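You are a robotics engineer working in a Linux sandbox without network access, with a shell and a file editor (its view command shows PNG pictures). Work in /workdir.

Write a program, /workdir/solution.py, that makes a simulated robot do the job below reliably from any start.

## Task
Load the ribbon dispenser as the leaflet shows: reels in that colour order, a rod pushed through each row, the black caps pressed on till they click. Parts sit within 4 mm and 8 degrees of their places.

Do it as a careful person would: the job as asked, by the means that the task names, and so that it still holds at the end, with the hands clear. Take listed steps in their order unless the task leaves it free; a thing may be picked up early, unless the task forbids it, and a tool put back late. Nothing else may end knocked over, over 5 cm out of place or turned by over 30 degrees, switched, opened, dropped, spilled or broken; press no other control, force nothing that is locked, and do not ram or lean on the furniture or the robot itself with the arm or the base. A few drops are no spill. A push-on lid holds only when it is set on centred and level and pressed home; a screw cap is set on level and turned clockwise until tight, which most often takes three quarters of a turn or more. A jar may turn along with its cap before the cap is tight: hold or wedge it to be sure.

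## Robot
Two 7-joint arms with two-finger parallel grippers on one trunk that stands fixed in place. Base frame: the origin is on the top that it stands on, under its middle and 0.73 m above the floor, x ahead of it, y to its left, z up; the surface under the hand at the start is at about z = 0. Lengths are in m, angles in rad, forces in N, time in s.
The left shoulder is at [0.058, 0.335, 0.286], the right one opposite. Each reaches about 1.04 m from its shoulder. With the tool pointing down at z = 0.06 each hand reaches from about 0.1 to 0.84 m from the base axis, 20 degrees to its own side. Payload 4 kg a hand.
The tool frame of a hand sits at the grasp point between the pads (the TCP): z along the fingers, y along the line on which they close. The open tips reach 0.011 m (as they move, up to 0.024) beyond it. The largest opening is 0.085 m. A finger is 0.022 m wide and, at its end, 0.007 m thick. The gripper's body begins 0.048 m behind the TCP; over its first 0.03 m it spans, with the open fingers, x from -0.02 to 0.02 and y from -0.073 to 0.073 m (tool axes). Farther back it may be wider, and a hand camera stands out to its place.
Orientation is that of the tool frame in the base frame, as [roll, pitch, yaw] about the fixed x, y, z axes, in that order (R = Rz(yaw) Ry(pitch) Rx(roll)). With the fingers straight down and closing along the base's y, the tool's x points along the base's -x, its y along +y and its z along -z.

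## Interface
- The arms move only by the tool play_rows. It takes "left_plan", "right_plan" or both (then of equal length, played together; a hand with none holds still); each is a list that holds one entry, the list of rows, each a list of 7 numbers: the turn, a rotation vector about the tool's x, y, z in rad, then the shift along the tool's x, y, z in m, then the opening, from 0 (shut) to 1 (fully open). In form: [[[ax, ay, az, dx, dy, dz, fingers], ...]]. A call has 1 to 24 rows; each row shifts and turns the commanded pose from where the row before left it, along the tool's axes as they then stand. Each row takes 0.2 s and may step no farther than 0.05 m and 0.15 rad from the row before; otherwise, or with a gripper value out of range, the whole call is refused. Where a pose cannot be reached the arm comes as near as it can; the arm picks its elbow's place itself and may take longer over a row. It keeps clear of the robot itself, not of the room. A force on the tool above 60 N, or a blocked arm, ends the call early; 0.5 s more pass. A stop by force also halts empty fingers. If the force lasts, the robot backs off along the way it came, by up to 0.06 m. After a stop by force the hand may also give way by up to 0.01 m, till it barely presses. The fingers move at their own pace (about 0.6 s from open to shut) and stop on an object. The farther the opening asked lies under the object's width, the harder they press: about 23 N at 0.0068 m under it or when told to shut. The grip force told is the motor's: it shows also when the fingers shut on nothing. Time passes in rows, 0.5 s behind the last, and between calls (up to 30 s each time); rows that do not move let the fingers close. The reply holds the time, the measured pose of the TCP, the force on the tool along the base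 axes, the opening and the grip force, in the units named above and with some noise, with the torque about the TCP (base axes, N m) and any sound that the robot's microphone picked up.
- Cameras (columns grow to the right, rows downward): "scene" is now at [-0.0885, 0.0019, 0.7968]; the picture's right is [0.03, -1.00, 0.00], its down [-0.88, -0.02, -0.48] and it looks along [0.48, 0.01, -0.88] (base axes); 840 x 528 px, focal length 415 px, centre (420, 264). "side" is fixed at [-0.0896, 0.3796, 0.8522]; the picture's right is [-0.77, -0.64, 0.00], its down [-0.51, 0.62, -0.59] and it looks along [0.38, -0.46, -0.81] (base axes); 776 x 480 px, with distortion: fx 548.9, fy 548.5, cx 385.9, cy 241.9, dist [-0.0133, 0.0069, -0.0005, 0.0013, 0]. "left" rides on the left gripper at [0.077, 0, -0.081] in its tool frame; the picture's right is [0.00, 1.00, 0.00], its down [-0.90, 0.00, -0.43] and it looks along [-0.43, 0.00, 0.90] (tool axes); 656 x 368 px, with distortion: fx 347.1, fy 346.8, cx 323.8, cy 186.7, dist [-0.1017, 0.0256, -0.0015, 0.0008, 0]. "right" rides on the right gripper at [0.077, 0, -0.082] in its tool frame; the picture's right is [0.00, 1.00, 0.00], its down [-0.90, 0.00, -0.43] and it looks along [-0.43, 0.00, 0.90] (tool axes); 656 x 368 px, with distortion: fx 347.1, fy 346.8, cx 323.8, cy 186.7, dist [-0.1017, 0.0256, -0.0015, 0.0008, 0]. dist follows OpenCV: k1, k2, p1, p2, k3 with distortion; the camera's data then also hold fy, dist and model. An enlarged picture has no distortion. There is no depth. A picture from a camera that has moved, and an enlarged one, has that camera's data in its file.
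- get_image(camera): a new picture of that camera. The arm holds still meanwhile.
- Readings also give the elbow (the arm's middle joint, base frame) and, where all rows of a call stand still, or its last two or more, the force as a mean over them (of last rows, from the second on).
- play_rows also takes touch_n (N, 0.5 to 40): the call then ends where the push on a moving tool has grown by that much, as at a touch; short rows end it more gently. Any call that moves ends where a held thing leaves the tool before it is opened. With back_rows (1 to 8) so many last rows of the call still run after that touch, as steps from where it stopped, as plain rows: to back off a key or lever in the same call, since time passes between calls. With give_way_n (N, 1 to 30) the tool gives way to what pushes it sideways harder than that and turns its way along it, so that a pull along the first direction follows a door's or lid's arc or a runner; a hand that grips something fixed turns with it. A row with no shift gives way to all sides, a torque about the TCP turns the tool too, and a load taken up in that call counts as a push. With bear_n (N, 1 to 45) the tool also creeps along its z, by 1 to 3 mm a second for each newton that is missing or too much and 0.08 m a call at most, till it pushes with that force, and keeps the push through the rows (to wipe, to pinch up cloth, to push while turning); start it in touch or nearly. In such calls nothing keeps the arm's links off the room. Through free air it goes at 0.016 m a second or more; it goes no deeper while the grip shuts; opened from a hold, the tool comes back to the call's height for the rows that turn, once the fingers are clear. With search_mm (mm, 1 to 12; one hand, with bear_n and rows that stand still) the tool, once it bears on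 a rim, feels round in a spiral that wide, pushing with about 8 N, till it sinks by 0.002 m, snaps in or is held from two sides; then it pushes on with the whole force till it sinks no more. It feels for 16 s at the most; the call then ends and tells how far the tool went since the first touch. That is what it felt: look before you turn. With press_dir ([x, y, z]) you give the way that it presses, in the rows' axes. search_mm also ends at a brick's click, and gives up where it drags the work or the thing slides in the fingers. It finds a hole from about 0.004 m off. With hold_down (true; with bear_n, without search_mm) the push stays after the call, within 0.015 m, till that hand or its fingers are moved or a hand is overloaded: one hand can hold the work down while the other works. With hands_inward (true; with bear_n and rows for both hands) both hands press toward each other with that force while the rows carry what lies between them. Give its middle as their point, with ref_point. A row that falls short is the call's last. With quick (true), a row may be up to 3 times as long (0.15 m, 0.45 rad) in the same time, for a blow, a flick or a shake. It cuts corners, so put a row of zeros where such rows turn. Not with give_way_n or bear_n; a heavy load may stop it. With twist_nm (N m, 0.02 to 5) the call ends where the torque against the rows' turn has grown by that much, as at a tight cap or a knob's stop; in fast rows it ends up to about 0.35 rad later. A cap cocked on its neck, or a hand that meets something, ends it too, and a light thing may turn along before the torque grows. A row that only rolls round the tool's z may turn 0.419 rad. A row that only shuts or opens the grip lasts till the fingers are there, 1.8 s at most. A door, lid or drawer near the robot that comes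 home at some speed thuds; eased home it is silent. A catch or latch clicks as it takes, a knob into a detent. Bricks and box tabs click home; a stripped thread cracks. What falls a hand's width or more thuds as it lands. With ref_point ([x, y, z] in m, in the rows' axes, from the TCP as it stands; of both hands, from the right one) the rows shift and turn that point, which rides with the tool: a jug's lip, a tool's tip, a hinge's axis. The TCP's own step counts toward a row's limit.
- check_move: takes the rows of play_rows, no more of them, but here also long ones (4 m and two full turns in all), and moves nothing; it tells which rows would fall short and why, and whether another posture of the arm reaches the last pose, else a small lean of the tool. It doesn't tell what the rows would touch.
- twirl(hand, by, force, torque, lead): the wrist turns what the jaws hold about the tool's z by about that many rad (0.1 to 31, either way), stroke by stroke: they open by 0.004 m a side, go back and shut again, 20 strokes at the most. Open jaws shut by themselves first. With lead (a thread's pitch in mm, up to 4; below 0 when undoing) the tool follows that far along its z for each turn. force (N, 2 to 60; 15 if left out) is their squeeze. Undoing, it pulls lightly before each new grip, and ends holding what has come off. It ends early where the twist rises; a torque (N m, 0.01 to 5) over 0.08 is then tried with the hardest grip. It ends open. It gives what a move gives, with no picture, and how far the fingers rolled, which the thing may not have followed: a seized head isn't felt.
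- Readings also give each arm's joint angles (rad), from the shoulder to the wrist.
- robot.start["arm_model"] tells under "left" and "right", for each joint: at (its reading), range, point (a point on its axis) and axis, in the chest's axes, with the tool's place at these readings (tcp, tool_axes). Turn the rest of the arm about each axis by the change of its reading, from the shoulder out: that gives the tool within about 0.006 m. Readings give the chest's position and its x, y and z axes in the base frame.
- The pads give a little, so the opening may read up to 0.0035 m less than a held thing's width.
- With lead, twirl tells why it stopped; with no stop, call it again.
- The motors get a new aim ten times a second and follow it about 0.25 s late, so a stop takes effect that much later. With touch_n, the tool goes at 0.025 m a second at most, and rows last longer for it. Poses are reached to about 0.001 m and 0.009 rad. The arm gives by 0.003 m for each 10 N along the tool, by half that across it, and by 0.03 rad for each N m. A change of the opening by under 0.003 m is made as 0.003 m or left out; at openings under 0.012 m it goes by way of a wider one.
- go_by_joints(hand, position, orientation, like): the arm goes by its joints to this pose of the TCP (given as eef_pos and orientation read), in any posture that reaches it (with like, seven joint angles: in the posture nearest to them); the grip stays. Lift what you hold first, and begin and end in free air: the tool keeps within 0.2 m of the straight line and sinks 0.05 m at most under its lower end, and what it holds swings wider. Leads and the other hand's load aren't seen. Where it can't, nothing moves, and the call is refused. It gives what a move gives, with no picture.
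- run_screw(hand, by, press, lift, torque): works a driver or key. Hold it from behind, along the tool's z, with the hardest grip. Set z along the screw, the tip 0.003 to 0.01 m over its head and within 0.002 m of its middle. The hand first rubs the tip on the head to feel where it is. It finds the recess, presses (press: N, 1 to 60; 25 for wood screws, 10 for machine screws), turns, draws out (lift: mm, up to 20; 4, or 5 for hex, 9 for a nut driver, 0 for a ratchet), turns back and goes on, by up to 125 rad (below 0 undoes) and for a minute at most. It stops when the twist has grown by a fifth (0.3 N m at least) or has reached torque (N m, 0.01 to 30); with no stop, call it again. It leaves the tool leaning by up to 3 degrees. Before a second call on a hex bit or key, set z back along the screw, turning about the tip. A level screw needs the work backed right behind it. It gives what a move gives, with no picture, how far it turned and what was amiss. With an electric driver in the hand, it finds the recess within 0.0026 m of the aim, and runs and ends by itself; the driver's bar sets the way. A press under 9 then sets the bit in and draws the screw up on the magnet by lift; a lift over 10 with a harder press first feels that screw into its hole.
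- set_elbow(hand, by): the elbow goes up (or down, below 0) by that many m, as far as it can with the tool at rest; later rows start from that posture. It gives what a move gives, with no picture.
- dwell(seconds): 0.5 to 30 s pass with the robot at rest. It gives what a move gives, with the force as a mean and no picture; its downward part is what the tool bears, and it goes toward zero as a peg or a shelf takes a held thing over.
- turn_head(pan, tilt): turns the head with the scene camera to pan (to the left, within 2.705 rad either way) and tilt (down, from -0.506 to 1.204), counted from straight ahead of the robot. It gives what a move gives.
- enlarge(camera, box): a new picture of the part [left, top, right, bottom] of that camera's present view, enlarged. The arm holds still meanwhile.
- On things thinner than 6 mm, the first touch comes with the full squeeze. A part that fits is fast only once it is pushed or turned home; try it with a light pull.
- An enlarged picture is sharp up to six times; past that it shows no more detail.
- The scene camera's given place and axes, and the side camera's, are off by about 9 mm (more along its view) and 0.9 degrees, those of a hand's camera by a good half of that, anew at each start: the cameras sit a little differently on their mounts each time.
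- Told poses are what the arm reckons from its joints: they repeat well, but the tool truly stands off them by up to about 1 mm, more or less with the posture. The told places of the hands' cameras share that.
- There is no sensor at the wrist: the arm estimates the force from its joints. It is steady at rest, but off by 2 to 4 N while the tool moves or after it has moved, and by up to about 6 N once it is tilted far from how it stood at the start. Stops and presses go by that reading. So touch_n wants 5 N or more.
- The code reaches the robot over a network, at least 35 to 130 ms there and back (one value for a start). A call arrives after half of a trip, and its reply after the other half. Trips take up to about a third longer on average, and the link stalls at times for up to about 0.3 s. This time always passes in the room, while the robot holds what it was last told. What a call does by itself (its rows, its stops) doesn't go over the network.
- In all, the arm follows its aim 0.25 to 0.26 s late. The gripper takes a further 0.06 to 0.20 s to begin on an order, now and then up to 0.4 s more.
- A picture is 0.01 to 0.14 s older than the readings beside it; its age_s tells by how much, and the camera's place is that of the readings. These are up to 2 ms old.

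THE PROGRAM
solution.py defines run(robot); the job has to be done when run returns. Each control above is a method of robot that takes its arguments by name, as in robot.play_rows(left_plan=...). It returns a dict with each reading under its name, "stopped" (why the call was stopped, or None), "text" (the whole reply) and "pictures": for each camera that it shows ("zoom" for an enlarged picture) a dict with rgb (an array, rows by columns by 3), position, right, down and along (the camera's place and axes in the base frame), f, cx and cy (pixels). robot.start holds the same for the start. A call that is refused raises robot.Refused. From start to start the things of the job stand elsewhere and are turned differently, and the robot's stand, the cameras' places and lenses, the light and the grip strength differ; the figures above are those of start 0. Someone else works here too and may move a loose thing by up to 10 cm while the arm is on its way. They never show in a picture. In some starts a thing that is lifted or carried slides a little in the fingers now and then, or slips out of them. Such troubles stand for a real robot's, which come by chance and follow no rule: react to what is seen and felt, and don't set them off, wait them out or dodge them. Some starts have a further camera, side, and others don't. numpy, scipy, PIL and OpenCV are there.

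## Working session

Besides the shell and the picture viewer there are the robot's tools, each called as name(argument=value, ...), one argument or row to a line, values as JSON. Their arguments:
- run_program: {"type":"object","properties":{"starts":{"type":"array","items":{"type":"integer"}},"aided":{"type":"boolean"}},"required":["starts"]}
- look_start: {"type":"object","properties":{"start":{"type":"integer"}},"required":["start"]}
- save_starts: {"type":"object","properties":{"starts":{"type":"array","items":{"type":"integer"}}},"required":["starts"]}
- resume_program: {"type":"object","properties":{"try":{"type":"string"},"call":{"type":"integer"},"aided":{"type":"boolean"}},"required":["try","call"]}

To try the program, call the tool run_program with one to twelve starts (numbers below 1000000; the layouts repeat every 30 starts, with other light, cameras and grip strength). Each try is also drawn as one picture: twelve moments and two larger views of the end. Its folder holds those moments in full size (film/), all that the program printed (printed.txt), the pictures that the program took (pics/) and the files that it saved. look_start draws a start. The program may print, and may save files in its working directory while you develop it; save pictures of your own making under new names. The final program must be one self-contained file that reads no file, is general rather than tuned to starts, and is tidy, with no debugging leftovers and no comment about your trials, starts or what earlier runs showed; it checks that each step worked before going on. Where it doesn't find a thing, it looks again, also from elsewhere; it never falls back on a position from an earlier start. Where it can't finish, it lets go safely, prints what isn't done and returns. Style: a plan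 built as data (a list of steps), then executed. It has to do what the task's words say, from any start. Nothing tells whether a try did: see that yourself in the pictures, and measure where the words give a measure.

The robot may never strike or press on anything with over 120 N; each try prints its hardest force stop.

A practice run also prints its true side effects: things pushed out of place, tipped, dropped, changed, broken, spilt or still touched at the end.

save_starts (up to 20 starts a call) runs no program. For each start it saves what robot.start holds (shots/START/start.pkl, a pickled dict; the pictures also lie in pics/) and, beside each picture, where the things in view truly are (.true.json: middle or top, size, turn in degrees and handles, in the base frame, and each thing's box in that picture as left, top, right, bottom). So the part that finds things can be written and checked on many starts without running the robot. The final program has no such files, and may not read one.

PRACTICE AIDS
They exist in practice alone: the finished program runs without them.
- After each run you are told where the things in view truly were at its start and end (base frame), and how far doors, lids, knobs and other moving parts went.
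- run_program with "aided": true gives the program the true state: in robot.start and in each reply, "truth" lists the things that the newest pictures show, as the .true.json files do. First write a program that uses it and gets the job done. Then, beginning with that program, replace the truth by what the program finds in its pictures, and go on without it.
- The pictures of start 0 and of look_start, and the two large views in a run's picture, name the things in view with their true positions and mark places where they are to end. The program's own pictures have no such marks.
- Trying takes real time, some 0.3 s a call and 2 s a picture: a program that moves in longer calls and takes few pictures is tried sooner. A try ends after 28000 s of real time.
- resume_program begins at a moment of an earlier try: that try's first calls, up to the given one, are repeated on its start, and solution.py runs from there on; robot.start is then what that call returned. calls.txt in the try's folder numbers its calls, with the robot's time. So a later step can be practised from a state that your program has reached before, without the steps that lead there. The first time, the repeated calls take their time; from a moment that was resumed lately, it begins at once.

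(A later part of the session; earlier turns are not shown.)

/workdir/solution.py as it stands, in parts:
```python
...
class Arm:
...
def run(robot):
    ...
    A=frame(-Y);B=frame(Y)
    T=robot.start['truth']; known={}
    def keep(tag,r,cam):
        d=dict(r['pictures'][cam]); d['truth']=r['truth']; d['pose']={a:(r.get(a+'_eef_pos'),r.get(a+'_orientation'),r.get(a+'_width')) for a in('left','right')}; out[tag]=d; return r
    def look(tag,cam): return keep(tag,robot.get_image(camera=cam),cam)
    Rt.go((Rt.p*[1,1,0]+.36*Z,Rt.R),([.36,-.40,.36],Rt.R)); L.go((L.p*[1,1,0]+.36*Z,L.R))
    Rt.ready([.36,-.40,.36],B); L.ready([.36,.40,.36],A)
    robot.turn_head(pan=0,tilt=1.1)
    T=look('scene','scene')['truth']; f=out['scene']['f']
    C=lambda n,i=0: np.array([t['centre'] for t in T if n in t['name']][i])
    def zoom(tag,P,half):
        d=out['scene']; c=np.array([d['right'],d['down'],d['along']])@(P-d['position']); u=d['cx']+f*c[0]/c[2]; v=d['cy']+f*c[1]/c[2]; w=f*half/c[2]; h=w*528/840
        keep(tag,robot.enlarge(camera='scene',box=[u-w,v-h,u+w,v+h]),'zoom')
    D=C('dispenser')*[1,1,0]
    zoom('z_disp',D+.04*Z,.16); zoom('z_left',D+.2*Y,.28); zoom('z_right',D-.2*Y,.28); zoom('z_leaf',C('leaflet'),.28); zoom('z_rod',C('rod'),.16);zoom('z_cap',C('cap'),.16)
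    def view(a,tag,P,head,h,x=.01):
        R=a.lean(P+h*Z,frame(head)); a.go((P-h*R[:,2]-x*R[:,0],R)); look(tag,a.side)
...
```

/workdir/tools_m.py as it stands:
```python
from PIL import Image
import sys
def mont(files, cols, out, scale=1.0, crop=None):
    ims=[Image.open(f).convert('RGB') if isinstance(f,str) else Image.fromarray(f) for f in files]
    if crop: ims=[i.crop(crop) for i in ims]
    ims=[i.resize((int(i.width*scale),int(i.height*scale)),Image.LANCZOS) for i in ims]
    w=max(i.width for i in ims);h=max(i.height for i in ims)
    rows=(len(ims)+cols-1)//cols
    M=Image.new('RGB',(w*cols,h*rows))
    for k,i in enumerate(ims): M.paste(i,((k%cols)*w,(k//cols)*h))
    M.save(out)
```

run_program(
  starts=[10,13,19,22,24,28,36,65,107,140],
  aided=true,
)

```text
start 10: the program crashed; ended at 14 s after 9 calls; force stops 0; side effects: none; picture: runs/013_start10/film.png
truly, at the start (base frame, m): green ribbon reel middle [0.292, 0.196, 0.036], turned 0.0 degrees; teal ribbon reel middle [0.387, 0.04, 0.036], turned 0.0 degrees; blue ribbon reel middle [0.292, 0.092, 0.036], turned 0.0 degrees; purple ribbon reel middle [0.387, 0.144, 0.036], turned 0.0 degrees; wooden rod middle [0.253, -0.338, 0.027], turned -157.0 degrees; pink ribbon reel middle [0.292, 0.144, 0.036], turned 0.0 degrees; red ribbon reel middle [0.387, 0.196, 0.036], turned 0.0 degrees; orange ribbon reel middle [0.292, 0.04, 0.036], turned 0.0 degrees; yellow ribbon reel middle [0.387, 0.092, 0.036], turned 0.0 degrees; wooden rod middle [0.211, -0.338, 0.027], turned -157.0 degrees; black end cap middle [0.222, 0.004, 0.022], turned 0.0 degrees; black end cap middle [0.222, 0.059, 0.022], turned 0.0 degrees; ribbon dispenser middle [0.335, -0.12, 0.036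], turned -90.0 degrees; ribbon leaflet middle [0.598, -0.057, 0.133], turned -85.0 degrees; ribbon work board middle [0.325, -0.12, 0.013], turned -90.0 degrees
truly, at the end (base frame, m): green ribbon reel middle [0.292, 0.196, 0.036], turned 0.0 degrees; teal ribbon reel middle [0.387, 0.04, 0.036], turned 0.0 degrees; blue ribbon reel middle [0.292, 0.092, 0.036], turned 0.0 degrees; purple ribbon reel middle [0.387, 0.144, 0.036], turned 0.0 degrees; wooden rod middle [0.253, -0.338, 0.027], turned -157.0 degrees; pink ribbon reel middle [0.292, 0.144, 0.036], turned 0.0 degrees; red ribbon reel middle [0.387, 0.196, 0.036], turned 0.0 degrees; orange ribbon reel middle [0.292, 0.04, 0.036], turned 0.0 degrees; yellow ribbon reel middle [0.387, 0.092, 0.036], turned 0.0 degrees; wooden rod middle [0.211, -0.338, 0.027], turned -157.0 degrees; black end cap middle [0.222, 0.004, 0.022], turned 0.0 degrees; black end cap middle [0.222, 0.059, 0.022], turned 0.0 degrees; ribbon dispenser middle [0.335, -0.12, 0.036], turned -90.0 degrees
Traceback (most recent call last):
  File "solution.py", line 98, in run
    zoom('z_disp',D+.04*Z,.16); zoom('z_left',D+.2*Y,.28); zoom('z_right',D-.2*Y,.28); zoom('z_leaf',C('leaflet'),.28); zoom('z_rod',C('rod'),.16);zoom('z_cap',C('cap'),.16)
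                                                                                                     ~^^^^^^^^^^^
  File "solution.py", line 93, in <lambda>
    C=lambda n,i=0: np.array([t['centre'] for t in T if n in t['name']][i])
                             ~~~~~~~~~~~~~~~~~~~~~~~~~~~~~~~~~~~~~~~~~~^^^
IndexError: list index out of range

start 13: the program crashed; ended at 15 s after 6 calls; force stops 0; side effects: none; picture: runs/013_start13/film.png
truly, at the start (base frame, m): green ribbon reel middle [0.292, 0.246, 0.036], turned 0.0 degrees; teal ribbon reel middle [0.387, 0.09, 0.036], turned 0.0 degrees; blue ribbon reel middle [0.292, 0.142, 0.036], turned 0.0 degrees; purple ribbon reel middle [0.387, 0.194, 0.036], turned 0.0 degrees; wooden rod middle [0.253, -0.287, 0.027], turned -157.0 degrees; pink ribbon reel middle [0.292, 0.194, 0.036], turned 0.0 degrees; red ribbon reel middle [0.387, 0.246, 0.036], turned 0.0 degrees; orange ribbon reel middle [0.292, 0.09, 0.036], turned 0.0 degrees; yellow ribbon reel middle [0.387, 0.142, 0.036], turned 0.0 degrees; wooden rod middle [0.211, -0.288, 0.027], turned -157.0 degrees; black end cap middle [0.222, 0.054, 0.022], turned 0.0 degrees; black end cap middle [0.222, 0.109, 0.022], turned 0.0 degrees; ribbon leaflet middle [0.591, -0.066, 0.133], turned -94.0 degrees; ribbon dispenser middle [0.335, -0.07, 0.036], turned -90.0 degrees; ribbon work board middle [0.325, -0.07, 0.013], turned -90.0 degrees
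truly, at the end (base frame, m): green ribbon reel middle [0.292, 0.246, 0.036], turned 0.0 degrees; teal ribbon reel middle [0.387, 0.09, 0.036], turned 0.0 degrees; blue ribbon reel middle [0.292, 0.142, 0.036], turned 0.0 degrees; purple ribbon reel middle [0.387, 0.194, 0.036], turned 0.0 degrees; wooden rod middle [0.253, -0.287, 0.027], turned -157.0 degrees; pink ribbon reel middle [0.292, 0.194, 0.036], turned 0.0 degrees; red ribbon reel middle [0.387, 0.246, 0.036], turned 0.0 degrees; orange ribbon reel middle [0.292, 0.09, 0.036], turned 0.0 degrees; yellow ribbon reel middle [0.387, 0.142, 0.036], turned 0.0 degrees; wooden rod middle [0.211, -0.288, 0.027], turned -157.0 degrees; black end cap middle [0.222, 0.054, 0.022], turned 0.0 degrees; black end cap middle [0.222, 0.109, 0.022], turned 0.0 degrees
Traceback (most recent call last):
  File "solution.py", line 97, in run
    D=C('dispenser')*[1,1,0]
      ~^^^^^^^^^^^^^
  File "solution.py", line 93, in <lambda>
    C=lambda n,i=0: np.array([t['centre'] for t in T if n in t['name']][i])
                             ~~~~~~~~~~~~~~~~~~~~~~~~~~~~~~~~~~~~~~~~~~^^^
IndexError: list index out of range

start 19: the program crashed; ended at 16 s after 6 calls; force stops 0; side effects: none; picture: runs/013_start19/film.png
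truly, at the start (base frame, m): green ribbon reel middle [0.242, 0.246, 0.036], turned 0.0 degrees; teal ribbon reel middle [0.337, 0.09, 0.036], turned 0.0 degrees; blue ribbon reel middle [0.242, 0.142, 0.036], turned 0.0 degrees; purple ribbon reel middle [0.337, 0.194, 0.036], turned 0.0 degrees; wooden rod middle [0.203, -0.288, 0.027], turned -157.0 degrees; pink ribbon reel middle [0.242, 0.194, 0.036], turned 0.0 degrees; red ribbon reel middle [0.337, 0.246, 0.036], turned 0.0 degrees; orange ribbon reel middle [0.242, 0.09, 0.036], turned 0.0 degrees; yellow ribbon reel middle [0.337, 0.142, 0.036], turned 0.0 degrees; wooden rod middle [0.161, -0.288, 0.027], turned -157.0 degrees; black end cap middle [0.172, 0.054, 0.022], turned 0.0 degrees; black end cap middle [0.172, 0.109, 0.022], turned 0.0 degrees; ribbon dispenser middle [0.285, -0.07, 0.036], turned -90.0 degrees; ribbon leaflet middle [0.542, -0.147, 0.133], turned -90.0 degrees; ribbon work board middle [0.275, -0.07, 0.013], turned -90.0 degrees
truly, at the end (base frame, m): green ribbon reel middle [0.242, 0.246, 0.036], turned 0.0 degrees; teal ribbon reel middle [0.337, 0.09, 0.036], turned 0.0 degrees; blue ribbon reel middle [0.242, 0.142, 0.036], turned 0.0 degrees; purple ribbon reel middle [0.337, 0.194, 0.036], turned 0.0 degrees; wooden rod middle [0.203, -0.288, 0.027], turned -157.0 degrees; pink ribbon reel middle [0.242, 0.194, 0.036], turned 0.0 degrees; red ribbon reel middle [0.337, 0.246, 0.036], turned 0.0 degrees; orange ribbon reel middle [0.242, 0.09, 0.036], turned 0.0 degrees; yellow ribbon reel middle [0.337, 0.142, 0.036], turned 0.0 degrees; wooden rod middle [0.161, -0.288, 0.027], turned -157.0 degrees; black end cap middle [0.172, 0.054, 0.022], turned 0.0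 degrees; black end cap middle [0.172, 0.109, 0.022], turned 0.0 degrees; ribbon leaflet middle [0.542, -0.147, 0.133], turned -90.0 degrees
Traceback (most recent call last):
  File "solution.py", line 97, in run
    D=C('dispenser')*[1,1,0]
      ~^^^^^^^^^^^^^
  File "solution.py", line 93, in <lambda>
    C=lambda n,i=0: np.array([t['centre'] for t in T if n in t['name']][i])
                             ~~~~~~~~~~~~~~~~~~~~~~~~~~~~~~~~~~~~~~~~~~^^^
IndexError: list index out of range

start 22: the program crashed; ended at 16 s after 6 calls; force stops 0; side effects: none; picture: runs/013_start22/film.png
truly, at the start (base frame, m): green ribbon reel middle [0.242, 0.296, 0.036], turned 0.0 degrees; teal ribbon reel middle [0.337, 0.14, 0.036], turned 0.0 degrees; blue ribbon reel middle [0.242, 0.192, 0.036], turned 0.0 degrees; purple ribbon reel middle [0.337, 0.244, 0.036], turned 0.0 degrees; wooden rod middle [0.203, -0.238, 0.027], turned -157.0 degrees; pink ribbon reel middle [0.242, 0.244, 0.036], turned 0.0 degrees; red ribbon reel middle [0.337, 0.296, 0.036], turned 0.0 degrees; orange ribbon reel middle [0.242, 0.14, 0.036], turned 0.0 degrees; yellow ribbon reel middle [0.337, 0.192, 0.036], turned 0.0 degrees; wooden rod middle [0.161, -0.238, 0.027], turned -157.0 degrees; black end cap middle [0.172, 0.104, 0.022], turned 0.0 degrees; black end cap middle [0.172, 0.159, 0.022], turned 0.0 degrees; ribbon leaflet middle [0.527, -0.081, 0.133], turned -89.0 degrees; ribbon dispenser middle [0.285, -0.02, 0.036], turned -90.0 degrees; ribbon work board middle [0.275, -0.02, 0.013], turned -90.0 degrees
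truly, at the end (base frame, m): green ribbon reel middle [0.242, 0.296, 0.036], turned 0.0 degrees; teal ribbon reel middle [0.337, 0.14, 0.036], turned 0.0 degrees; blue ribbon reel middle [0.242, 0.192, 0.036], turned 0.0 degrees; purple ribbon reel middle [0.337, 0.244, 0.036], turned 0.0 degrees; wooden rod middle [0.203, -0.238, 0.027], turned -157.0 degrees; pink ribbon reel middle [0.242, 0.244, 0.036], turned 0.0 degrees; red ribbon reel middle [0.337, 0.296, 0.036], turned 0.0 degrees; orange ribbon reel middle [0.242, 0.14, 0.036], turned 0.0 degrees; yellow ribbon reel middle [0.337, 0.192, 0.036], turned 0.0 degrees; wooden rod middle [0.161, -0.238, 0.027], turned -157.0 degrees; black end cap middle [0.172, 0.104, 0.022], turned 0.0 degrees; black end cap middle [0.172, 0.159, 0.022], turned 0.0 degrees
Traceback (most recent call last):
  File "solution.py", line 97, in run
    D=C('dispenser')*[1,1,0]
      ~^^^^^^^^^^^^^
  File "solution.py", line 93, in <lambda>
    C=lambda n,i=0: np.array([t['centre'] for t in T if n in t['name']][i])
                             ~~~~~~~~~~~~~~~~~~~~~~~~~~~~~~~~~~~~~~~~~~^^^
IndexError: list index out of range

start 24: the program crashed; ended at 25 s after 6 calls; force stops 0; side effects: none; picture: runs/013_start24/film.png
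truly, at the start (base frame, m): green ribbon reel middle [0.242, 0.296, 0.036], turned 0.0 degrees; teal ribbon reel middle [0.337, 0.14, 0.036], turned 0.0 degrees; blue ribbon reel middle [0.242, 0.192, 0.036], turned 0.0 degrees; purple ribbon reel middle [0.337, 0.244, 0.036], turned 0.0 degrees; wooden rod middle [0.203, -0.238, 0.027], turned -157.0 degrees; pink ribbon reel middle [0.242, 0.244, 0.036], turned 0.0 degrees; red ribbon reel middle [0.337, 0.296, 0.036], turned 0.0 degrees; orange ribbon reel middle [0.242, 0.14, 0.036], turned 0.0 degrees; yellow ribbon reel middle [0.337, 0.192, 0.036], turned 0.0 degrees; wooden rod middle [0.161, -0.238, 0.027], turned -157.0 degrees; black end cap middle [0.172, 0.104, 0.022], turned 0.0 degrees; black end cap middle [0.172, 0.159, 0.022], turned 0.0 degrees; ribbon leaflet middle [0.545, -0.076, 0.133], turned -92.0 degrees; ribbon dispenser middle [0.285, -0.02, 0.036], turned -90.0 degrees; ribbon work board middle [0.275, -0.02, 0.013], turned -90.0 degrees
truly, at the end (base frame, m): green ribbon reel middle [0.242, 0.296, 0.036], turned 0.0 degrees; teal ribbon reel middle [0.337, 0.14, 0.036], turned 0.0 degrees; blue ribbon reel middle [0.242, 0.192, 0.036], turned 0.0 degrees; purple ribbon reel middle [0.337, 0.244, 0.036], turned 0.0 degrees; wooden rod middle [0.203, -0.238, 0.027], turned -157.0 degrees; pink ribbon reel middle [0.242, 0.244, 0.036], turned 0.0 degrees; red ribbon reel middle [0.337, 0.296, 0.036], turned 0.0 degrees; orange ribbon reel middle [0.242, 0.14, 0.036], turned 0.0 degrees; yellow ribbon reel middle [0.337, 0.192, 0.036], turned 0.0 degrees; wooden rod middle [0.161, -0.238, 0.027], turned -157.0 degrees; black end cap middle [0.172, 0.104, 0.022], turned 0.0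 degrees; black end cap middle [0.172, 0.159, 0.022], turned 0.0 degrees
Traceback (most recent call last):
  File "solution.py", line 97, in run
    D=C('dispenser')*[1,1,0]
      ~^^^^^^^^^^^^^
  File "solution.py", line 93, in <lambda>
    C=lambda n,i=0: np.array([t['centre'] for t in T if n in t['name']][i])
                             ~~~~~~~~~~~~~~~~~~~~~~~~~~~~~~~~~~~~~~~~~~^^^
IndexError: list index out of range

start 28: the program crashed; ended at 25 s after 6 calls; force stops 0; side effects: none; picture: runs/013_start28/film.png
truly, at the start (base frame, m): green ribbon reel middle [0.292, 0.246, 0.036], turned 0.0 degrees; teal ribbon reel middle [0.387, 0.09, 0.036], turned 0.0 degrees; blue ribbon reel middle [0.292, 0.142, 0.036], turned 0.0 degrees; purple ribbon reel middle [0.387, 0.194, 0.036], turned 0.0 degrees; wooden rod middle [0.253, -0.287, 0.027], turned -157.0 degrees; pink ribbon reel middle [0.292, 0.194, 0.036], turned 0.0 degrees; red ribbon reel middle [0.387, 0.246, 0.036], turned 0.0 degrees; orange ribbon reel middle [0.292, 0.09, 0.036], turned 0.0 degrees; yellow ribbon reel middle [0.387, 0.142, 0.036], turned 0.0 degrees; wooden rod middle [0.211, -0.288, 0.027], turned -157.0 degrees; black end cap middle [0.222, 0.054, 0.022], turned 0.0 degrees; black end cap middle [0.222, 0.109, 0.022], turned 0.0 degrees; ribbon leaflet middle [0.59, -0.024, 0.133], turned -93.0 degrees; ribbon dispenser middle [0.335, -0.07, 0.036], turned -90.0 degrees; ribbon work board middle [0.325, -0.07, 0.013], turned -90.0 degrees
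truly, at the end (base frame, m): green ribbon reel middle [0.292, 0.246, 0.036], turned 0.0 degrees; teal ribbon reel middle [0.387, 0.09, 0.036], turned 0.0 degrees; blue ribbon reel middle [0.292, 0.142, 0.036], turned 0.0 degrees; purple ribbon reel middle [0.387, 0.194, 0.036], turned 0.0 degrees; wooden rod middle [0.253, -0.287, 0.027], turned -157.0 degrees; pink ribbon reel middle [0.292, 0.194, 0.036], turned 0.0 degrees; red ribbon reel middle [0.387, 0.246, 0.036], turned 0.0 degrees; orange ribbon reel middle [0.292, 0.09, 0.036], turned 0.0 degrees; yellow ribbon reel middle [0.387, 0.142, 0.036], turned 0.0 degrees; wooden rod middle [0.211, -0.288, 0.027], turned -157.0 degrees; black end cap middle [0.222, 0.054, 0.022], turned 0.0 degrees; black end cap middle [0.222, 0.109, 0.022], turned 0.0 degrees
Traceback (most recent call last):
  File "solution.py", line 97, in run
    D=C('dispenser')*[1,1,0]
      ~^^^^^^^^^^^^^
  File "solution.py", line 93, in <lambda>
    C=lambda n,i=0: np.array([t['centre'] for t in T if n in t['name']][i])
                             ~~~~~~~~~~~~~~~~~~~~~~~~~~~~~~~~~~~~~~~~~~^^^
IndexError: list index out of range

start 36: the program ran to its end; ended at 62 s after 53 calls; force stops 0; side effects: none; picture: runs/013_start36/film.png
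truly, at the start (base frame, m): green ribbon reel middle [0.242, 0.196, 0.036], turned 0.0 degrees; teal ribbon reel middle [0.337, 0.04, 0.036], turned 0.0 degrees; blue ribbon reel middle [0.242, 0.092, 0.036], turned 0.0 degrees; purple ribbon reel middle [0.337, 0.144, 0.036], turned 0.0 degrees; wooden rod middle [0.203, -0.338, 0.027], turned -157.0 degrees; pink ribbon reel middle [0.242, 0.144, 0.036], turned 0.0 degrees; red ribbon reel middle [0.337, 0.196, 0.036], turned 0.0 degrees; orange ribbon reel middle [0.242, 0.04, 0.036], turned 0.0 degrees; yellow ribbon reel middle [0.337, 0.092, 0.036], turned 0.0 degrees; wooden rod middle [0.161, -0.338, 0.027], turned -157.0 degrees; black end cap middle [0.172, 0.004, 0.022], turned 0.0 degrees; black end cap middle [0.172, 0.059, 0.022], turned 0.0 degrees; ribbon leaflet middle [0.547, -0.096, 0.133], turned -85.0 degrees; ribbon dispenser middle [0.285, -0.12, 0.036], turned -90.0 degrees; ribbon work board middle [0.275, -0.12, 0.013], turned -90.0 degrees
truly, at the end (base frame, m): green ribbon reel middle [0.242, 0.196, 0.036], turned 0.0 degrees; teal ribbon reel middle [0.337, 0.04, 0.036], turned 0.0 degrees; blue ribbon reel middle [0.242, 0.092, 0.036], turned 0.0 degrees; purple ribbon reel middle [0.337, 0.144, 0.036], turned 0.0 degrees; wooden rod middle [0.203, -0.338, 0.027], turned -157.0 degrees; pink ribbon reel middle [0.242, 0.144, 0.036], turned 0.0 degrees; red ribbon reel middle [0.337, 0.196, 0.036], turned 0.0 degrees; orange ribbon reel middle [0.242, 0.04, 0.036], turned 0.0 degrees; yellow ribbon reel middle [0.337, 0.092, 0.036], turned 0.0 degrees; wooden rod middle [0.161, -0.338, 0.027], turned -157.0 degrees; black end cap middle [0.172, 0.004, 0.022], turned 0.0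 degrees; black end cap middle [0.172, 0.059, 0.022], turned 0.0 degrees; ribbon dispenser middle [0.285, -0.12, 0.036], turned -90.0 degrees; ribbon work board middle [0.275, -0.12, 0.013], turned -90.0 degrees; ribbon leaflet middle [0.547, -0.096, 0.133], turned -85.0 degrees

start 65: the program crashed; ended at 25 s after 6 calls; force stops 0; side effects: none; picture: runs/013_start65/film.png
truly, at the start (base frame, m): green ribbon reel middle [0.292, 0.346, 0.036], turned 0.0 degrees; teal ribbon reel middle [0.387, 0.19, 0.036], turned 0.0 degrees; blue ribbon reel middle [0.292, 0.242, 0.036], turned 0.0 degrees; purple ribbon reel middle [0.387, 0.294, 0.036], turned 0.0 degrees; wooden rod middle [0.253, -0.188, 0.027], turned -157.0 degrees; pink ribbon reel middle [0.292, 0.294, 0.036], turned 0.0 degrees; red ribbon reel middle [0.387, 0.346, 0.036], turned 0.0 degrees; orange ribbon reel middle [0.292, 0.19, 0.036], turned 0.0 degrees; yellow ribbon reel middle [0.387, 0.242, 0.036], turned 0.0 degrees; wooden rod middle [0.211, -0.188, 0.027], turned -157.0 degrees; black end cap middle [0.222, 0.154, 0.022], turned 0.0 degrees; black end cap middle [0.222, 0.209, 0.022], turned 0.0 degrees; ribbon dispenser middle [0.335, 0.03, 0.036], turned -90.0 degrees; ribbon work board middle [0.325, 0.03, 0.013], turned -90.0 degrees; ribbon leaflet middle [0.601, 0.055, 0.133], turned -89.0 degrees
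truly, at the end (base frame, m): green ribbon reel middle [0.292, 0.346, 0.036], turned 0.0 degrees; teal ribbon reel middle [0.387, 0.19, 0.036], turned 0.0 degrees; blue ribbon reel middle [0.292, 0.242, 0.036], turned 0.0 degrees; purple ribbon reel middle [0.387, 0.294, 0.036], turned 0.0 degrees; wooden rod middle [0.253, -0.188, 0.027], turned -157.0 degrees; pink ribbon reel middle [0.292, 0.294, 0.036], turned 0.0 degrees; red ribbon reel middle [0.387, 0.346, 0.036], turned 0.0 degrees; orange ribbon reel middle [0.292, 0.19, 0.036], turned 0.0 degrees; yellow ribbon reel middle [0.387, 0.242, 0.036], turned 0.0 degrees; wooden rod middle [0.211, -0.188, 0.027], turned -157.0 degrees; black end cap middle [0.222, 0.154, 0.022], turned 0.0 degrees; black end cap middle [0.222, 0.209, 0.022], turned 0.0 degrees
Traceback (most recent call last):
  File "solution.py", line 97, in run
    D=C('dispenser')*[1,1,0]
      ~^^^^^^^^^^^^^
  File "solution.py", line 93, in <lambda>
    C=lambda n,i=0: np.array([t['centre'] for t in T if n in t['name']][i])
                             ~~~~~~~~~~~~~~~~~~~~~~~~~~~~~~~~~~~~~~~~~~^^^
IndexError: list index out of range

start 107: the program crashed; ended at 25 s after 6 calls; force stops 0; side effects: none; picture: runs/013_start107/film.png
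truly, at the start (base frame, m): green ribbon reel middle [0.242, 0.296, 0.036], turned 0.0 degrees; teal ribbon reel middle [0.337, 0.14, 0.036], turned 0.0 degrees; blue ribbon reel middle [0.242, 0.192, 0.036], turned 0.0 degrees; purple ribbon reel middle [0.337, 0.244, 0.036], turned 0.0 degrees; wooden rod middle [0.203, -0.238, 0.027], turned -157.0 degrees; pink ribbon reel middle [0.242, 0.244, 0.036], turned 0.0 degrees; red ribbon reel middle [0.337, 0.296, 0.036], turned 0.0 degrees; orange ribbon reel middle [0.242, 0.14, 0.036], turned 0.0 degrees; yellow ribbon reel middle [0.337, 0.192, 0.036], turned 0.0 degrees; wooden rod middle [0.161, -0.238, 0.027], turned -157.0 degrees; black end cap middle [0.172, 0.104, 0.022], turned 0.0 degrees; black end cap middle [0.172, 0.159, 0.022], turned 0.0 degrees; ribbon dispenser middle [0.285, -0.02, 0.036], turned -90.0 degrees; ribbon leaflet middle [0.553, 0.059, 0.133], turned -90.0 degrees; ribbon work board middle [0.275, -0.02, 0.013], turned -90.0 degrees
truly, at the end (base frame, m): green ribbon reel middle [0.242, 0.296, 0.036], turned 0.0 degrees; teal ribbon reel middle [0.337, 0.14, 0.036], turned 0.0 degrees; blue ribbon reel middle [0.242, 0.192, 0.036], turned 0.0 degrees; purple ribbon reel middle [0.337, 0.244, 0.036], turned 0.0 degrees; wooden rod middle [0.203, -0.238, 0.027], turned -157.0 degrees; pink ribbon reel middle [0.242, 0.244, 0.036], turned 0.0 degrees; red ribbon reel middle [0.337, 0.296, 0.036], turned 0.0 degrees; orange ribbon reel middle [0.242, 0.14, 0.036], turned 0.0 degrees; yellow ribbon reel middle [0.337, 0.192, 0.036], turned 0.0 degrees; wooden rod middle [0.161, -0.238, 0.027], turned -157.0 degrees; black end cap middle [0.172, 0.104, 0.022], turned 0.0 degrees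; black end cap middle [0.172, 0.159, 0.022], turned 0.0 degrees
Traceback (most recent call last):
  File "solution.py", line 97, in run
    D=C('dispenser')*[1,1,0]
      ~^^^^^^^^^^^^^
  File "solution.py", line 93, in <lambda>
    C=lambda n,i=0: np.array([t['centre'] for t in T if n in t['name']][i])
                             ~~~~~~~~~~~~~~~~~~~~~~~~~~~~~~~~~~~~~~~~~~^^^
IndexError: list index out of range

start 140: the program crashed; ended at 24 s after 6 calls; force stops 0; side effects: none; picture: runs/013_start140/film.png
truly, at the start (base frame, m): green ribbon reel middle [0.292, 0.346, 0.036], turned 0.0 degrees; teal ribbon reel middle [0.387, 0.19, 0.036], turned 0.0 degrees; blue ribbon reel middle [0.292, 0.242, 0.036], turned 0.0 degrees; purple ribbon reel middle [0.387, 0.294, 0.036], turned 0.0 degrees; wooden rod middle [0.253, -0.188, 0.027], turned -157.0 degrees; pink ribbon reel middle [0.292, 0.294, 0.036], turned 0.0 degrees; red ribbon reel middle [0.387, 0.346, 0.036], turned 0.0 degrees; orange ribbon reel middle [0.292, 0.19, 0.036], turned 0.0 degrees; yellow ribbon reel middle [0.387, 0.242, 0.036], turned 0.0 degrees; wooden rod middle [0.211, -0.188, 0.027], turned -157.0 degrees; black end cap middle [0.222, 0.154, 0.022], turned 0.0 degrees; black end cap middle [0.222, 0.209, 0.022], turned 0.0 degrees; ribbon dispenser middle [0.335, 0.03, 0.036], turned -90.0 degrees; ribbon leaflet middle [0.587, 0.106, 0.133], turned -88.0 degrees; ribbon work board middle [0.325, 0.03, 0.013], turned -90.0 degrees
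truly, at the end (base frame, m): green ribbon reel middle [0.292, 0.346, 0.036], turned 0.0 degrees; teal ribbon reel middle [0.387, 0.19, 0.036], turned 0.0 degrees; blue ribbon reel middle [0.292, 0.242, 0.036], turned 0.0 degrees; purple ribbon reel middle [0.387, 0.294, 0.036], turned 0.0 degrees; wooden rod middle [0.253, -0.188, 0.027], turned -157.0 degrees; pink ribbon reel middle [0.292, 0.294, 0.036], turned 0.0 degrees; red ribbon reel middle [0.387, 0.346, 0.036], turned 0.0 degrees; orange ribbon reel middle [0.292, 0.19, 0.036], turned 0.0 degrees; yellow ribbon reel middle [0.387, 0.242, 0.036], turned 0.0 degrees; wooden rod middle [0.211, -0.188, 0.027], turned -157.0 degrees; black end cap middle [0.222, 0.154, 0.022], turned 0.0 degrees; black end cap middle [0.222, 0.209, 0.022], turned 0.0 degrees
Traceback (most recent call last):
  File "solution.py", line 97, in run
    D=C('dispenser')*[1,1,0]
      ~^^^^^^^^^^^^^
  File "solution.py", line 93, in <lambda>
    C=lambda n,i=0: np.array([t['centre'] for t in T if n in t['name']][i])
                             ~~~~~~~~~~~~~~~~~~~~~~~~~~~~~~~~~~~~~~~~~~^^^
IndexError: list index out of range
```

```bash
cd /workdir; ls runs/013_start13/pics; cat runs/013_start13/calls.txt; python3 - <<'E'
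from tools_m import mont
import glob
mont([sorted(glob.glob(f'runs/013_start{i}/pics/*_scene.png'))[-1] for i in (10,13,24,36)],2,'v/a.png',0.8)
E
```

```text
000_left.json
000_left.png
000_right.json
000_right.png
000_scene.json
000_scene.png
000_side.json
000_side.png
008_scene.json
008_scene.png
1 4.2 s play_rows
2 5.2 s play_rows
3 10.1 s go_by_joints
4 13.5 s go_by_joints
5 14.6 s turn_head
6 14.6 s get_image
```

View /workdir/v/a.png

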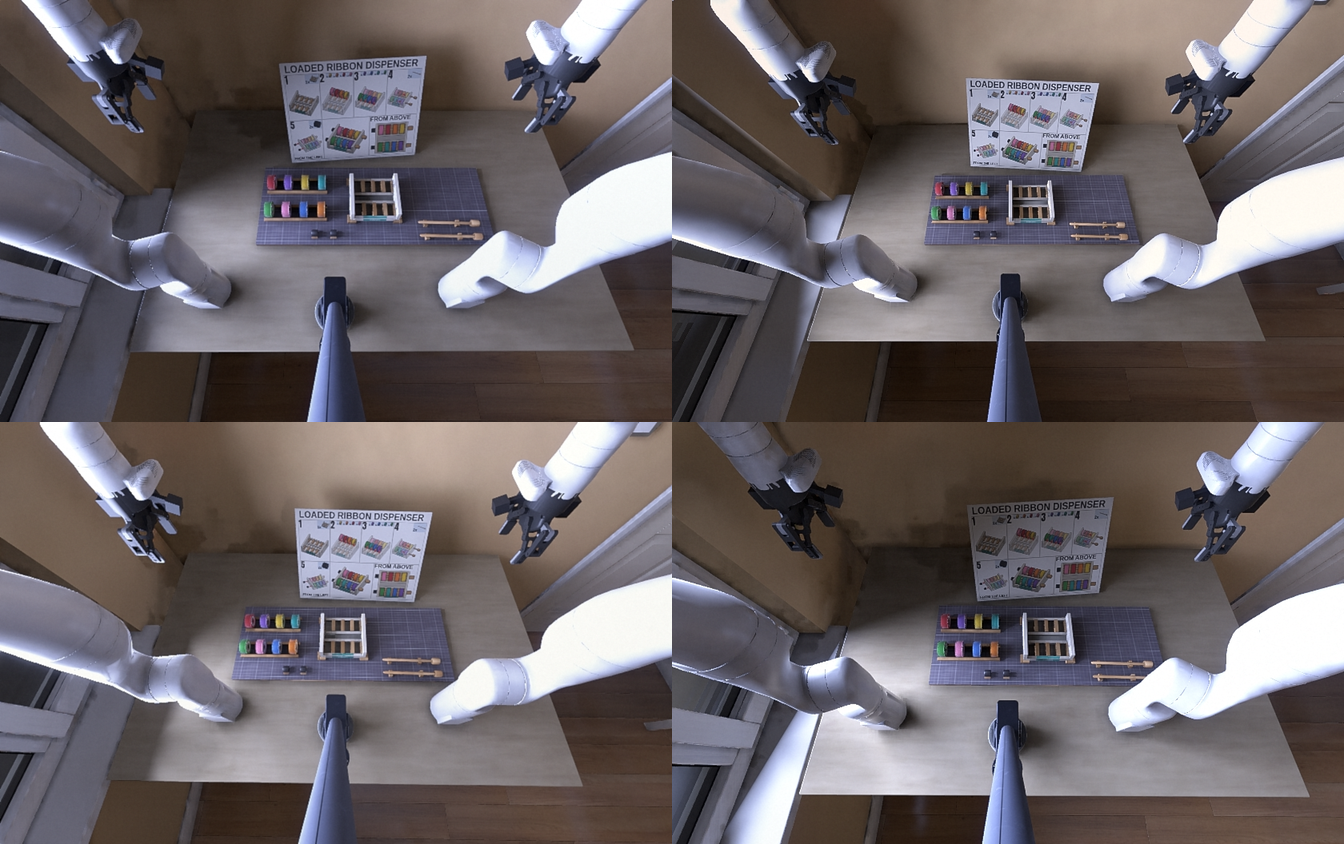

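```bash
cd /workdir; python3 - <<'E'
s=open('solution.py').read()
s=s.replace("T=look('scene','scene')['truth']; f=out['scene']['f']","""look('scene','scene'); f=out['scene']['f']
    D=np.array([t['centre'] for t in T if 'yellow' in t['name']][0])-[.052,.212,.036]
    T=[dict(name=n,centre=D+c) for n,c in dict(dispenser=[0,0,0],leaflet=[.26,0,.133],rod=[-.082,-.218,.027],cap=[-.113,.124,.022],yellow=[.052,.212,.036],orange=[-.043,.16,.036],purple=[.052,.264,.036],green=[-.043,.316,.036]).items()]; out['D']=D""").replace(".28); zoom('z_rod'",".36); zoom('z_rod'")
open('solution.py','w').write(s)
E
```

```text
(no output)
```

run_program(
  starts=[10,13,19,22,24,28,65],
  aided=true,
)

```text
start 10: the program ran to its end; ended at 57 s after 53 calls; force stops 0; side effects: none; picture: runs/014_start10/film.png
truly, at the start (base frame, m): green ribbon reel middle [0.292, 0.196, 0.036], turned 0.0 degrees; teal ribbon reel middle [0.387, 0.04, 0.036], turned 0.0 degrees; blue ribbon reel middle [0.292, 0.092, 0.036], turned 0.0 degrees; purple ribbon reel middle [0.387, 0.144, 0.036], turned 0.0 degrees; wooden rod middle [0.253, -0.338, 0.027], turned -157.0 degrees; pink ribbon reel middle [0.292, 0.144, 0.036], turned 0.0 degrees; red ribbon reel middle [0.387, 0.196, 0.036], turned 0.0 degrees; orange ribbon reel middle [0.292, 0.04, 0.036], turned 0.0 degrees; yellow ribbon reel middle [0.387, 0.092, 0.036], turned 0.0 degrees; wooden rod middle [0.211, -0.338, 0.027], turned -157.0 degrees; black end cap middle [0.222, 0.004, 0.022], turned 0.0 degrees; black end cap middle [0.222, 0.059, 0.022], turned 0.0 degrees; ribbon dispenser middle [0.335, -0.12, 0.036], turned -90.0 degrees; ribbon leaflet middle [0.598, -0.057, 0.133], turned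 -85.0 degrees; ribbon work board middle [0.325, -0.12, 0.013], turned -90.0 degrees
truly, at the end (base frame, m): green ribbon reel middle [0.292, 0.196, 0.036], turned 0.0 degrees; teal ribbon reel middle [0.387, 0.04, 0.036], turned 0.0 degrees; blue ribbon reel middle [0.292, 0.092, 0.036], turned 0.0 degrees; purple ribbon reel middle [0.387, 0.144, 0.036], turned 0.0 degrees; wooden rod middle [0.253, -0.338, 0.027], turned -157.0 degrees; pink ribbon reel middle [0.292, 0.144, 0.036], turned 0.0 degrees; red ribbon reel middle [0.387, 0.196, 0.036], turned 0.0 degrees; orange ribbon reel middle [0.292, 0.04, 0.036], turned 0.0 degrees; yellow ribbon reel middle [0.387, 0.092, 0.036], turned 0.0 degrees; wooden rod middle [0.211, -0.338, 0.027], turned -157.0 degrees; black end cap middle [0.222, 0.004, 0.022], turned 0.0 degrees; black end cap middle [0.222, 0.059, 0.022], turned 0.0 degrees; ribbon dispenser middle [0.335, -0.12, 0.036], turned -90.0 degrees; ribbon work board middle [0.325, -0.12, 0.013], turned -90.0 degrees; ribbon leaflet middle [0.598, -0.057, 0.133], turned -85.0 degrees

start 13: the program ran to its end; ended at 60 s after 53 calls; force stops 0; side effects: none; picture: runs/014_start13/film.png
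truly, at the start (base frame, m): green ribbon reel middle [0.292, 0.246, 0.036], turned 0.0 degrees; teal ribbon reel middle [0.387, 0.09, 0.036], turned 0.0 degrees; blue ribbon reel middle [0.292, 0.142, 0.036], turned 0.0 degrees; purple ribbon reel middle [0.387, 0.194, 0.036], turned 0.0 degrees; wooden rod middle [0.253, -0.287, 0.027], turned -157.0 degrees; pink ribbon reel middle [0.292, 0.194, 0.036], turned 0.0 degrees; red ribbon reel middle [0.387, 0.246, 0.036], turned 0.0 degrees; orange ribbon reel middle [0.292, 0.09, 0.036], turned 0.0 degrees; yellow ribbon reel middle [0.387, 0.142, 0.036], turned 0.0 degrees; wooden rod middle [0.211, -0.288, 0.027], turned -157.0 degrees; black end cap middle [0.222, 0.054, 0.022], turned 0.0 degrees; black end cap middle [0.222, 0.109, 0.022], turned 0.0 degrees; ribbon leaflet middle [0.591, -0.066, 0.133], turned -94.0 degrees; ribbon dispenser middle [0.335, -0.07, 0.036], turned -90.0 degrees; ribbon work board middle [0.325, -0.07, 0.013], turned -90.0 degrees
truly, at the end (base frame, m): green ribbon reel middle [0.292, 0.246, 0.036], turned 0.0 degrees; teal ribbon reel middle [0.387, 0.09, 0.036], turned 0.0 degrees; blue ribbon reel middle [0.292, 0.142, 0.036], turned 0.0 degrees; purple ribbon reel middle [0.387, 0.194, 0.036], turned 0.0 degrees; wooden rod middle [0.253, -0.287, 0.027], turned -157.0 degrees; pink ribbon reel middle [0.292, 0.194, 0.036], turned 0.0 degrees; red ribbon reel middle [0.387, 0.246, 0.036], turned 0.0 degrees; orange ribbon reel middle [0.292, 0.09, 0.036], turned 0.0 degrees; yellow ribbon reel middle [0.387, 0.142, 0.036], turned 0.0 degrees; wooden rod middle [0.211, -0.288, 0.027], turned -157.0 degrees; black end cap middle [0.222, 0.054, 0.022], turned 0.0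 degrees; black end cap middle [0.222, 0.109, 0.022], turned 0.0 degrees; ribbon dispenser middle [0.335, -0.07, 0.036], turned -90.0 degrees; ribbon work board middle [0.325, -0.07, 0.013], turned -90.0 degrees; ribbon leaflet middle [0.591, -0.066, 0.133], turned -94.0 degrees

start 19: the program ran to its end; ended at 61 s after 53 calls; force stops 0; side effects: none; picture: runs/014_start19/film.png
truly, at the start (base frame, m): green ribbon reel middle [0.242, 0.246, 0.036], turned 0.0 degrees; teal ribbon reel middle [0.337, 0.09, 0.036], turned 0.0 degrees; blue ribbon reel middle [0.242, 0.142, 0.036], turned 0.0 degrees; purple ribbon reel middle [0.337, 0.194, 0.036], turned 0.0 degrees; wooden rod middle [0.203, -0.288, 0.027], turned -157.0 degrees; pink ribbon reel middle [0.242, 0.194, 0.036], turned 0.0 degrees; red ribbon reel middle [0.337, 0.246, 0.036], turned 0.0 degrees; orange ribbon reel middle [0.242, 0.09, 0.036], turned 0.0 degrees; yellow ribbon reel middle [0.337, 0.142, 0.036], turned 0.0 degrees; wooden rod middle [0.161, -0.288, 0.027], turned -157.0 degrees; black end cap middle [0.172, 0.054, 0.022], turned 0.0 degrees; black end cap middle [0.172, 0.109, 0.022], turned 0.0 degrees; ribbon dispenser middle [0.285, -0.07, 0.036], turned -90.0 degrees; ribbon leaflet middle [0.542, -0.147, 0.133], turned -90.0 degrees; ribbon work board middle [0.275, -0.07, 0.013], turned -90.0 degrees
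truly, at the end (base frame, m): green ribbon reel middle [0.242, 0.246, 0.036], turned 0.0 degrees; teal ribbon reel middle [0.337, 0.09, 0.036], turned 0.0 degrees; blue ribbon reel middle [0.242, 0.142, 0.036], turned 0.0 degrees; purple ribbon reel middle [0.337, 0.194, 0.036], turned 0.0 degrees; wooden rod middle [0.203, -0.288, 0.027], turned -157.0 degrees; pink ribbon reel middle [0.242, 0.194, 0.036], turned 0.0 degrees; red ribbon reel middle [0.337, 0.246, 0.036], turned 0.0 degrees; orange ribbon reel middle [0.242, 0.09, 0.036], turned 0.0 degrees; yellow ribbon reel middle [0.337, 0.142, 0.036], turned 0.0 degrees; wooden rod middle [0.161, -0.288, 0.027], turned -157.0 degrees; black end cap middle [0.172, 0.054, 0.022], turned 0.0 degrees; black end cap middle [0.172, 0.109, 0.022], turned 0.0 degrees; ribbon dispenser middle [0.285, -0.07, 0.036], turned -90.0 degrees; ribbon work board middle [0.275, -0.07, 0.013], turned -90.0 degrees; ribbon leaflet middle [0.542, -0.147, 0.133], turned -90.0 degrees

start 22: the program ran to its end; ended at 60 s after 53 calls; force stops 0; side effects: none; picture: runs/014_start22/film.png
truly, at the start (base frame, m): green ribbon reel middle [0.242, 0.296, 0.036], turned 0.0 degrees; teal ribbon reel middle [0.337, 0.14, 0.036], turned 0.0 degrees; blue ribbon reel middle [0.242, 0.192, 0.036], turned 0.0 degrees; purple ribbon reel middle [0.337, 0.244, 0.036], turned 0.0 degrees; wooden rod middle [0.203, -0.238, 0.027], turned -157.0 degrees; pink ribbon reel middle [0.242, 0.244, 0.036], turned 0.0 degrees; red ribbon reel middle [0.337, 0.296, 0.036], turned 0.0 degrees; orange ribbon reel middle [0.242, 0.14, 0.036], turned 0.0 degrees; yellow ribbon reel middle [0.337, 0.192, 0.036], turned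 0.0 degrees; wooden rod middle [0.161, -0.238, 0.027], turned -157.0 degrees; black end cap middle [0.172, 0.104, 0.022], turned 0.0 degrees; black end cap middle [0.172, 0.159, 0.022], turned 0.0 degrees; ribbon leaflet middle [0.527, -0.081, 0.133], turned -89.0 degrees; ribbon dispenser middle [0.285, -0.02, 0.036], turned -90.0 degrees; ribbon work board middle [0.275, -0.02, 0.013], turned -90.0 degrees
truly, at the end (base frame, m): green ribbon reel middle [0.242, 0.296, 0.036], turned 0.0 degrees; teal ribbon reel middle [0.337, 0.14, 0.036], turned 0.0 degrees; blue ribbon reel middle [0.242, 0.192, 0.036], turned 0.0 degrees; purple ribbon reel middle [0.337, 0.244, 0.036], turned 0.0 degrees; wooden rod middle [0.203, -0.238, 0.027], turned -157.0 degrees; pink ribbon reel middle [0.242, 0.244, 0.036], turned 0.0 degrees; red ribbon reel middle [0.337, 0.296, 0.036], turned 0.0 degrees; orange ribbon reel middle [0.242, 0.14, 0.036], turned 0.0 degrees; yellow ribbon reel middle [0.337, 0.192, 0.036], turned 0.0 degrees; wooden rod middle [0.161, -0.238, 0.027], turned -157.0 degrees; black end cap middle [0.172, 0.104, 0.022], turned 0.0 degrees; black end cap middle [0.172, 0.159, 0.022], turned 0.0 degrees; ribbon dispenser middle [0.285, -0.02, 0.036], turned -90.0 degrees; ribbon work board middle [0.275, -0.02, 0.013], turned -90.0 degrees; ribbon leaflet middle [0.527, -0.081, 0.133], turned -89.0 degrees

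start 24: the program ran to its end; ended at 72 s after 53 calls; force stops 0; side effects: none; picture: runs/014_start24/film.png
truly, at the start (base frame, m): green ribbon reel middle [0.242, 0.296, 0.036], turned 0.0 degrees; teal ribbon reel middle [0.337, 0.14, 0.036], turned 0.0 degrees; blue ribbon reel middle [0.242, 0.192, 0.036], turned 0.0 degrees; purple ribbon reel middle [0.337, 0.244, 0.036], turned 0.0 degrees; wooden rod middle [0.203, -0.238, 0.027], turned -157.0 degrees; pink ribbon reel middle [0.242, 0.244, 0.036], turned 0.0 degrees; red ribbon reel middle [0.337, 0.296, 0.036], turned 0.0 degrees; orange ribbon reel middle [0.242, 0.14, 0.036], turned 0.0 degrees; yellow ribbon reel middle [0.337, 0.192, 0.036], turned 0.0 degrees; wooden rod middle [0.161, -0.238, 0.027], turned -157.0 degrees; black end cap middle [0.172, 0.104, 0.022], turned 0.0 degrees; black end cap middle [0.172, 0.159, 0.022], turned 0.0 degrees; ribbon leaflet middle [0.545, -0.076, 0.133], turned -92.0 degrees; ribbon dispenser middle [0.285, -0.02, 0.036], turned -90.0 degrees; ribbon work board middle [0.275, -0.02, 0.013], turned -90.0 degrees
truly, at the end (base frame, m): green ribbon reel middle [0.242, 0.296, 0.036], turned 0.0 degrees; teal ribbon reel middle [0.337, 0.14, 0.036], turned 0.0 degrees; blue ribbon reel middle [0.242, 0.192, 0.036], turned 0.0 degrees; purple ribbon reel middle [0.337, 0.244, 0.036], turned 0.0 degrees; wooden rod middle [0.203, -0.238, 0.027], turned -157.0 degrees; pink ribbon reel middle [0.242, 0.244, 0.036], turned 0.0 degrees; red ribbon reel middle [0.337, 0.296, 0.036], turned 0.0 degrees; orange ribbon reel middle [0.242, 0.14, 0.036], turned 0.0 degrees; yellow ribbon reel middle [0.337, 0.192, 0.036], turned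 0.0 degrees; wooden rod middle [0.161, -0.238, 0.027], turned -157.0 degrees; black end cap middle [0.172, 0.104, 0.022], turned 0.0 degrees; black end cap middle [0.172, 0.159, 0.022], turned 0.0 degrees; ribbon dispenser middle [0.285, -0.02, 0.036], turned -90.0 degrees; ribbon work board middle [0.275, -0.02, 0.013], turned -90.0 degrees; ribbon leaflet middle [0.545, -0.076, 0.133], turned -92.0 degrees

start 28: the program ran to its end; ended at 71 s after 53 calls; force stops 0; side effects: none; picture: runs/014_start28/film.png
truly, at the start (base frame, m): green ribbon reel middle [0.292, 0.246, 0.036], turned 0.0 degrees; teal ribbon reel middle [0.387, 0.09, 0.036], turned 0.0 degrees; blue ribbon reel middle [0.292, 0.142, 0.036], turned 0.0 degrees; purple ribbon reel middle [0.387, 0.194, 0.036], turned 0.0 degrees; wooden rod middle [0.253, -0.287, 0.027], turned -157.0 degrees; pink ribbon reel middle [0.292, 0.194, 0.036], turned 0.0 degrees; red ribbon reel middle [0.387, 0.246, 0.036], turned 0.0 degrees; orange ribbon reel middle [0.292, 0.09, 0.036], turned 0.0 degrees; yellow ribbon reel middle [0.387, 0.142, 0.036], turned 0.0 degrees; wooden rod middle [0.211, -0.288, 0.027], turned -157.0 degrees; black end cap middle [0.222, 0.054, 0.022], turned 0.0 degrees; black end cap middle [0.222, 0.109, 0.022], turned 0.0 degrees; ribbon leaflet middle [0.59, -0.024, 0.133], turned -93.0 degrees; ribbon dispenser middle [0.335, -0.07, 0.036], turned -90.0 degrees; ribbon work board middle [0.325, -0.07, 0.013], turned -90.0 degrees
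truly, at the end (base frame, m): green ribbon reel middle [0.292, 0.246, 0.036], turned 0.0 degrees; teal ribbon reel middle [0.387, 0.09, 0.036], turned 0.0 degrees; blue ribbon reel middle [0.292, 0.142, 0.036], turned 0.0 degrees; purple ribbon reel middle [0.387, 0.194, 0.036], turned 0.0 degrees; wooden rod middle [0.253, -0.287, 0.027], turned -157.0 degrees; pink ribbon reel middle [0.292, 0.194, 0.036], turned 0.0 degrees; red ribbon reel middle [0.387, 0.246, 0.036], turned 0.0 degrees; orange ribbon reel middle [0.292, 0.09, 0.036], turned 0.0 degrees; yellow ribbon reel middle [0.387, 0.142, 0.036], turned 0.0 degrees; wooden rod middle [0.211, -0.288, 0.027], turned -157.0 degrees; black end cap middle [0.222, 0.054, 0.022], turned 0.0 degrees; black end cap middle [0.222, 0.109, 0.022], turned 0.0 degrees; ribbon dispenser middle [0.335, -0.07, 0.036], turned -90.0 degrees; ribbon work board middle [0.325, -0.07, 0.013], turned -90.0 degrees; ribbon leaflet middle [0.59, -0.024, 0.133], turned -93.0 degrees

start 65: the program ran to its end; ended at 71 s after 53 calls; force stops 0; side effects: none; picture: runs/014_start65/film.png
truly, at the start (base frame, m): green ribbon reel middle [0.292, 0.346, 0.036], turned 0.0 degrees; teal ribbon reel middle [0.387, 0.19, 0.036], turned 0.0 degrees; blue ribbon reel middle [0.292, 0.242, 0.036], turned 0.0 degrees; purple ribbon reel middle [0.387, 0.294, 0.036], turned 0.0 degrees; wooden rod middle [0.253, -0.188, 0.027], turned -157.0 degrees; pink ribbon reel middle [0.292, 0.294, 0.036], turned 0.0 degrees; red ribbon reel middle [0.387, 0.346, 0.036], turned 0.0 degrees; orange ribbon reel middle [0.292, 0.19, 0.036], turned 0.0 degrees; yellow ribbon reel middle [0.387, 0.242, 0.036], turned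 0.0 degrees; wooden rod middle [0.211, -0.188, 0.027], turned -157.0 degrees; black end cap middle [0.222, 0.154, 0.022], turned 0.0 degrees; black end cap middle [0.222, 0.209, 0.022], turned 0.0 degrees; ribbon dispenser middle [0.335, 0.03, 0.036], turned -90.0 degrees; ribbon work board middle [0.325, 0.03, 0.013], turned -90.0 degrees; ribbon leaflet middle [0.601, 0.055, 0.133], turned -89.0 degrees
truly, at the end (base frame, m): green ribbon reel middle [0.292, 0.346, 0.036], turned 0.0 degrees; teal ribbon reel middle [0.387, 0.19, 0.036], turned 0.0 degrees; blue ribbon reel middle [0.292, 0.242, 0.036], turned 0.0 degrees; purple ribbon reel middle [0.387, 0.294, 0.036], turned 0.0 degrees; wooden rod middle [0.253, -0.188, 0.027], turned -157.0 degrees; pink ribbon reel middle [0.292, 0.294, 0.036], turned 0.0 degrees; red ribbon reel middle [0.387, 0.346, 0.036], turned 0.0 degrees; orange ribbon reel middle [0.292, 0.19, 0.036], turned 0.0 degrees; yellow ribbon reel middle [0.387, 0.242, 0.036], turned 0.0 degrees; wooden rod middle [0.211, -0.188, 0.027], turned -157.0 degrees; black end cap middle [0.222, 0.154, 0.022], turned 0.0 degrees; black end cap middle [0.222, 0.209, 0.022], turned 0.0 degrees; ribbon dispenser middle [0.335, 0.03, 0.036], turned -90.0 degrees; ribbon work board middle [0.325, 0.03, 0.013], turned -90.0 degrees; ribbon leaflet middle [0.601, 0.055, 0.133], turned -89.0 degrees
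```

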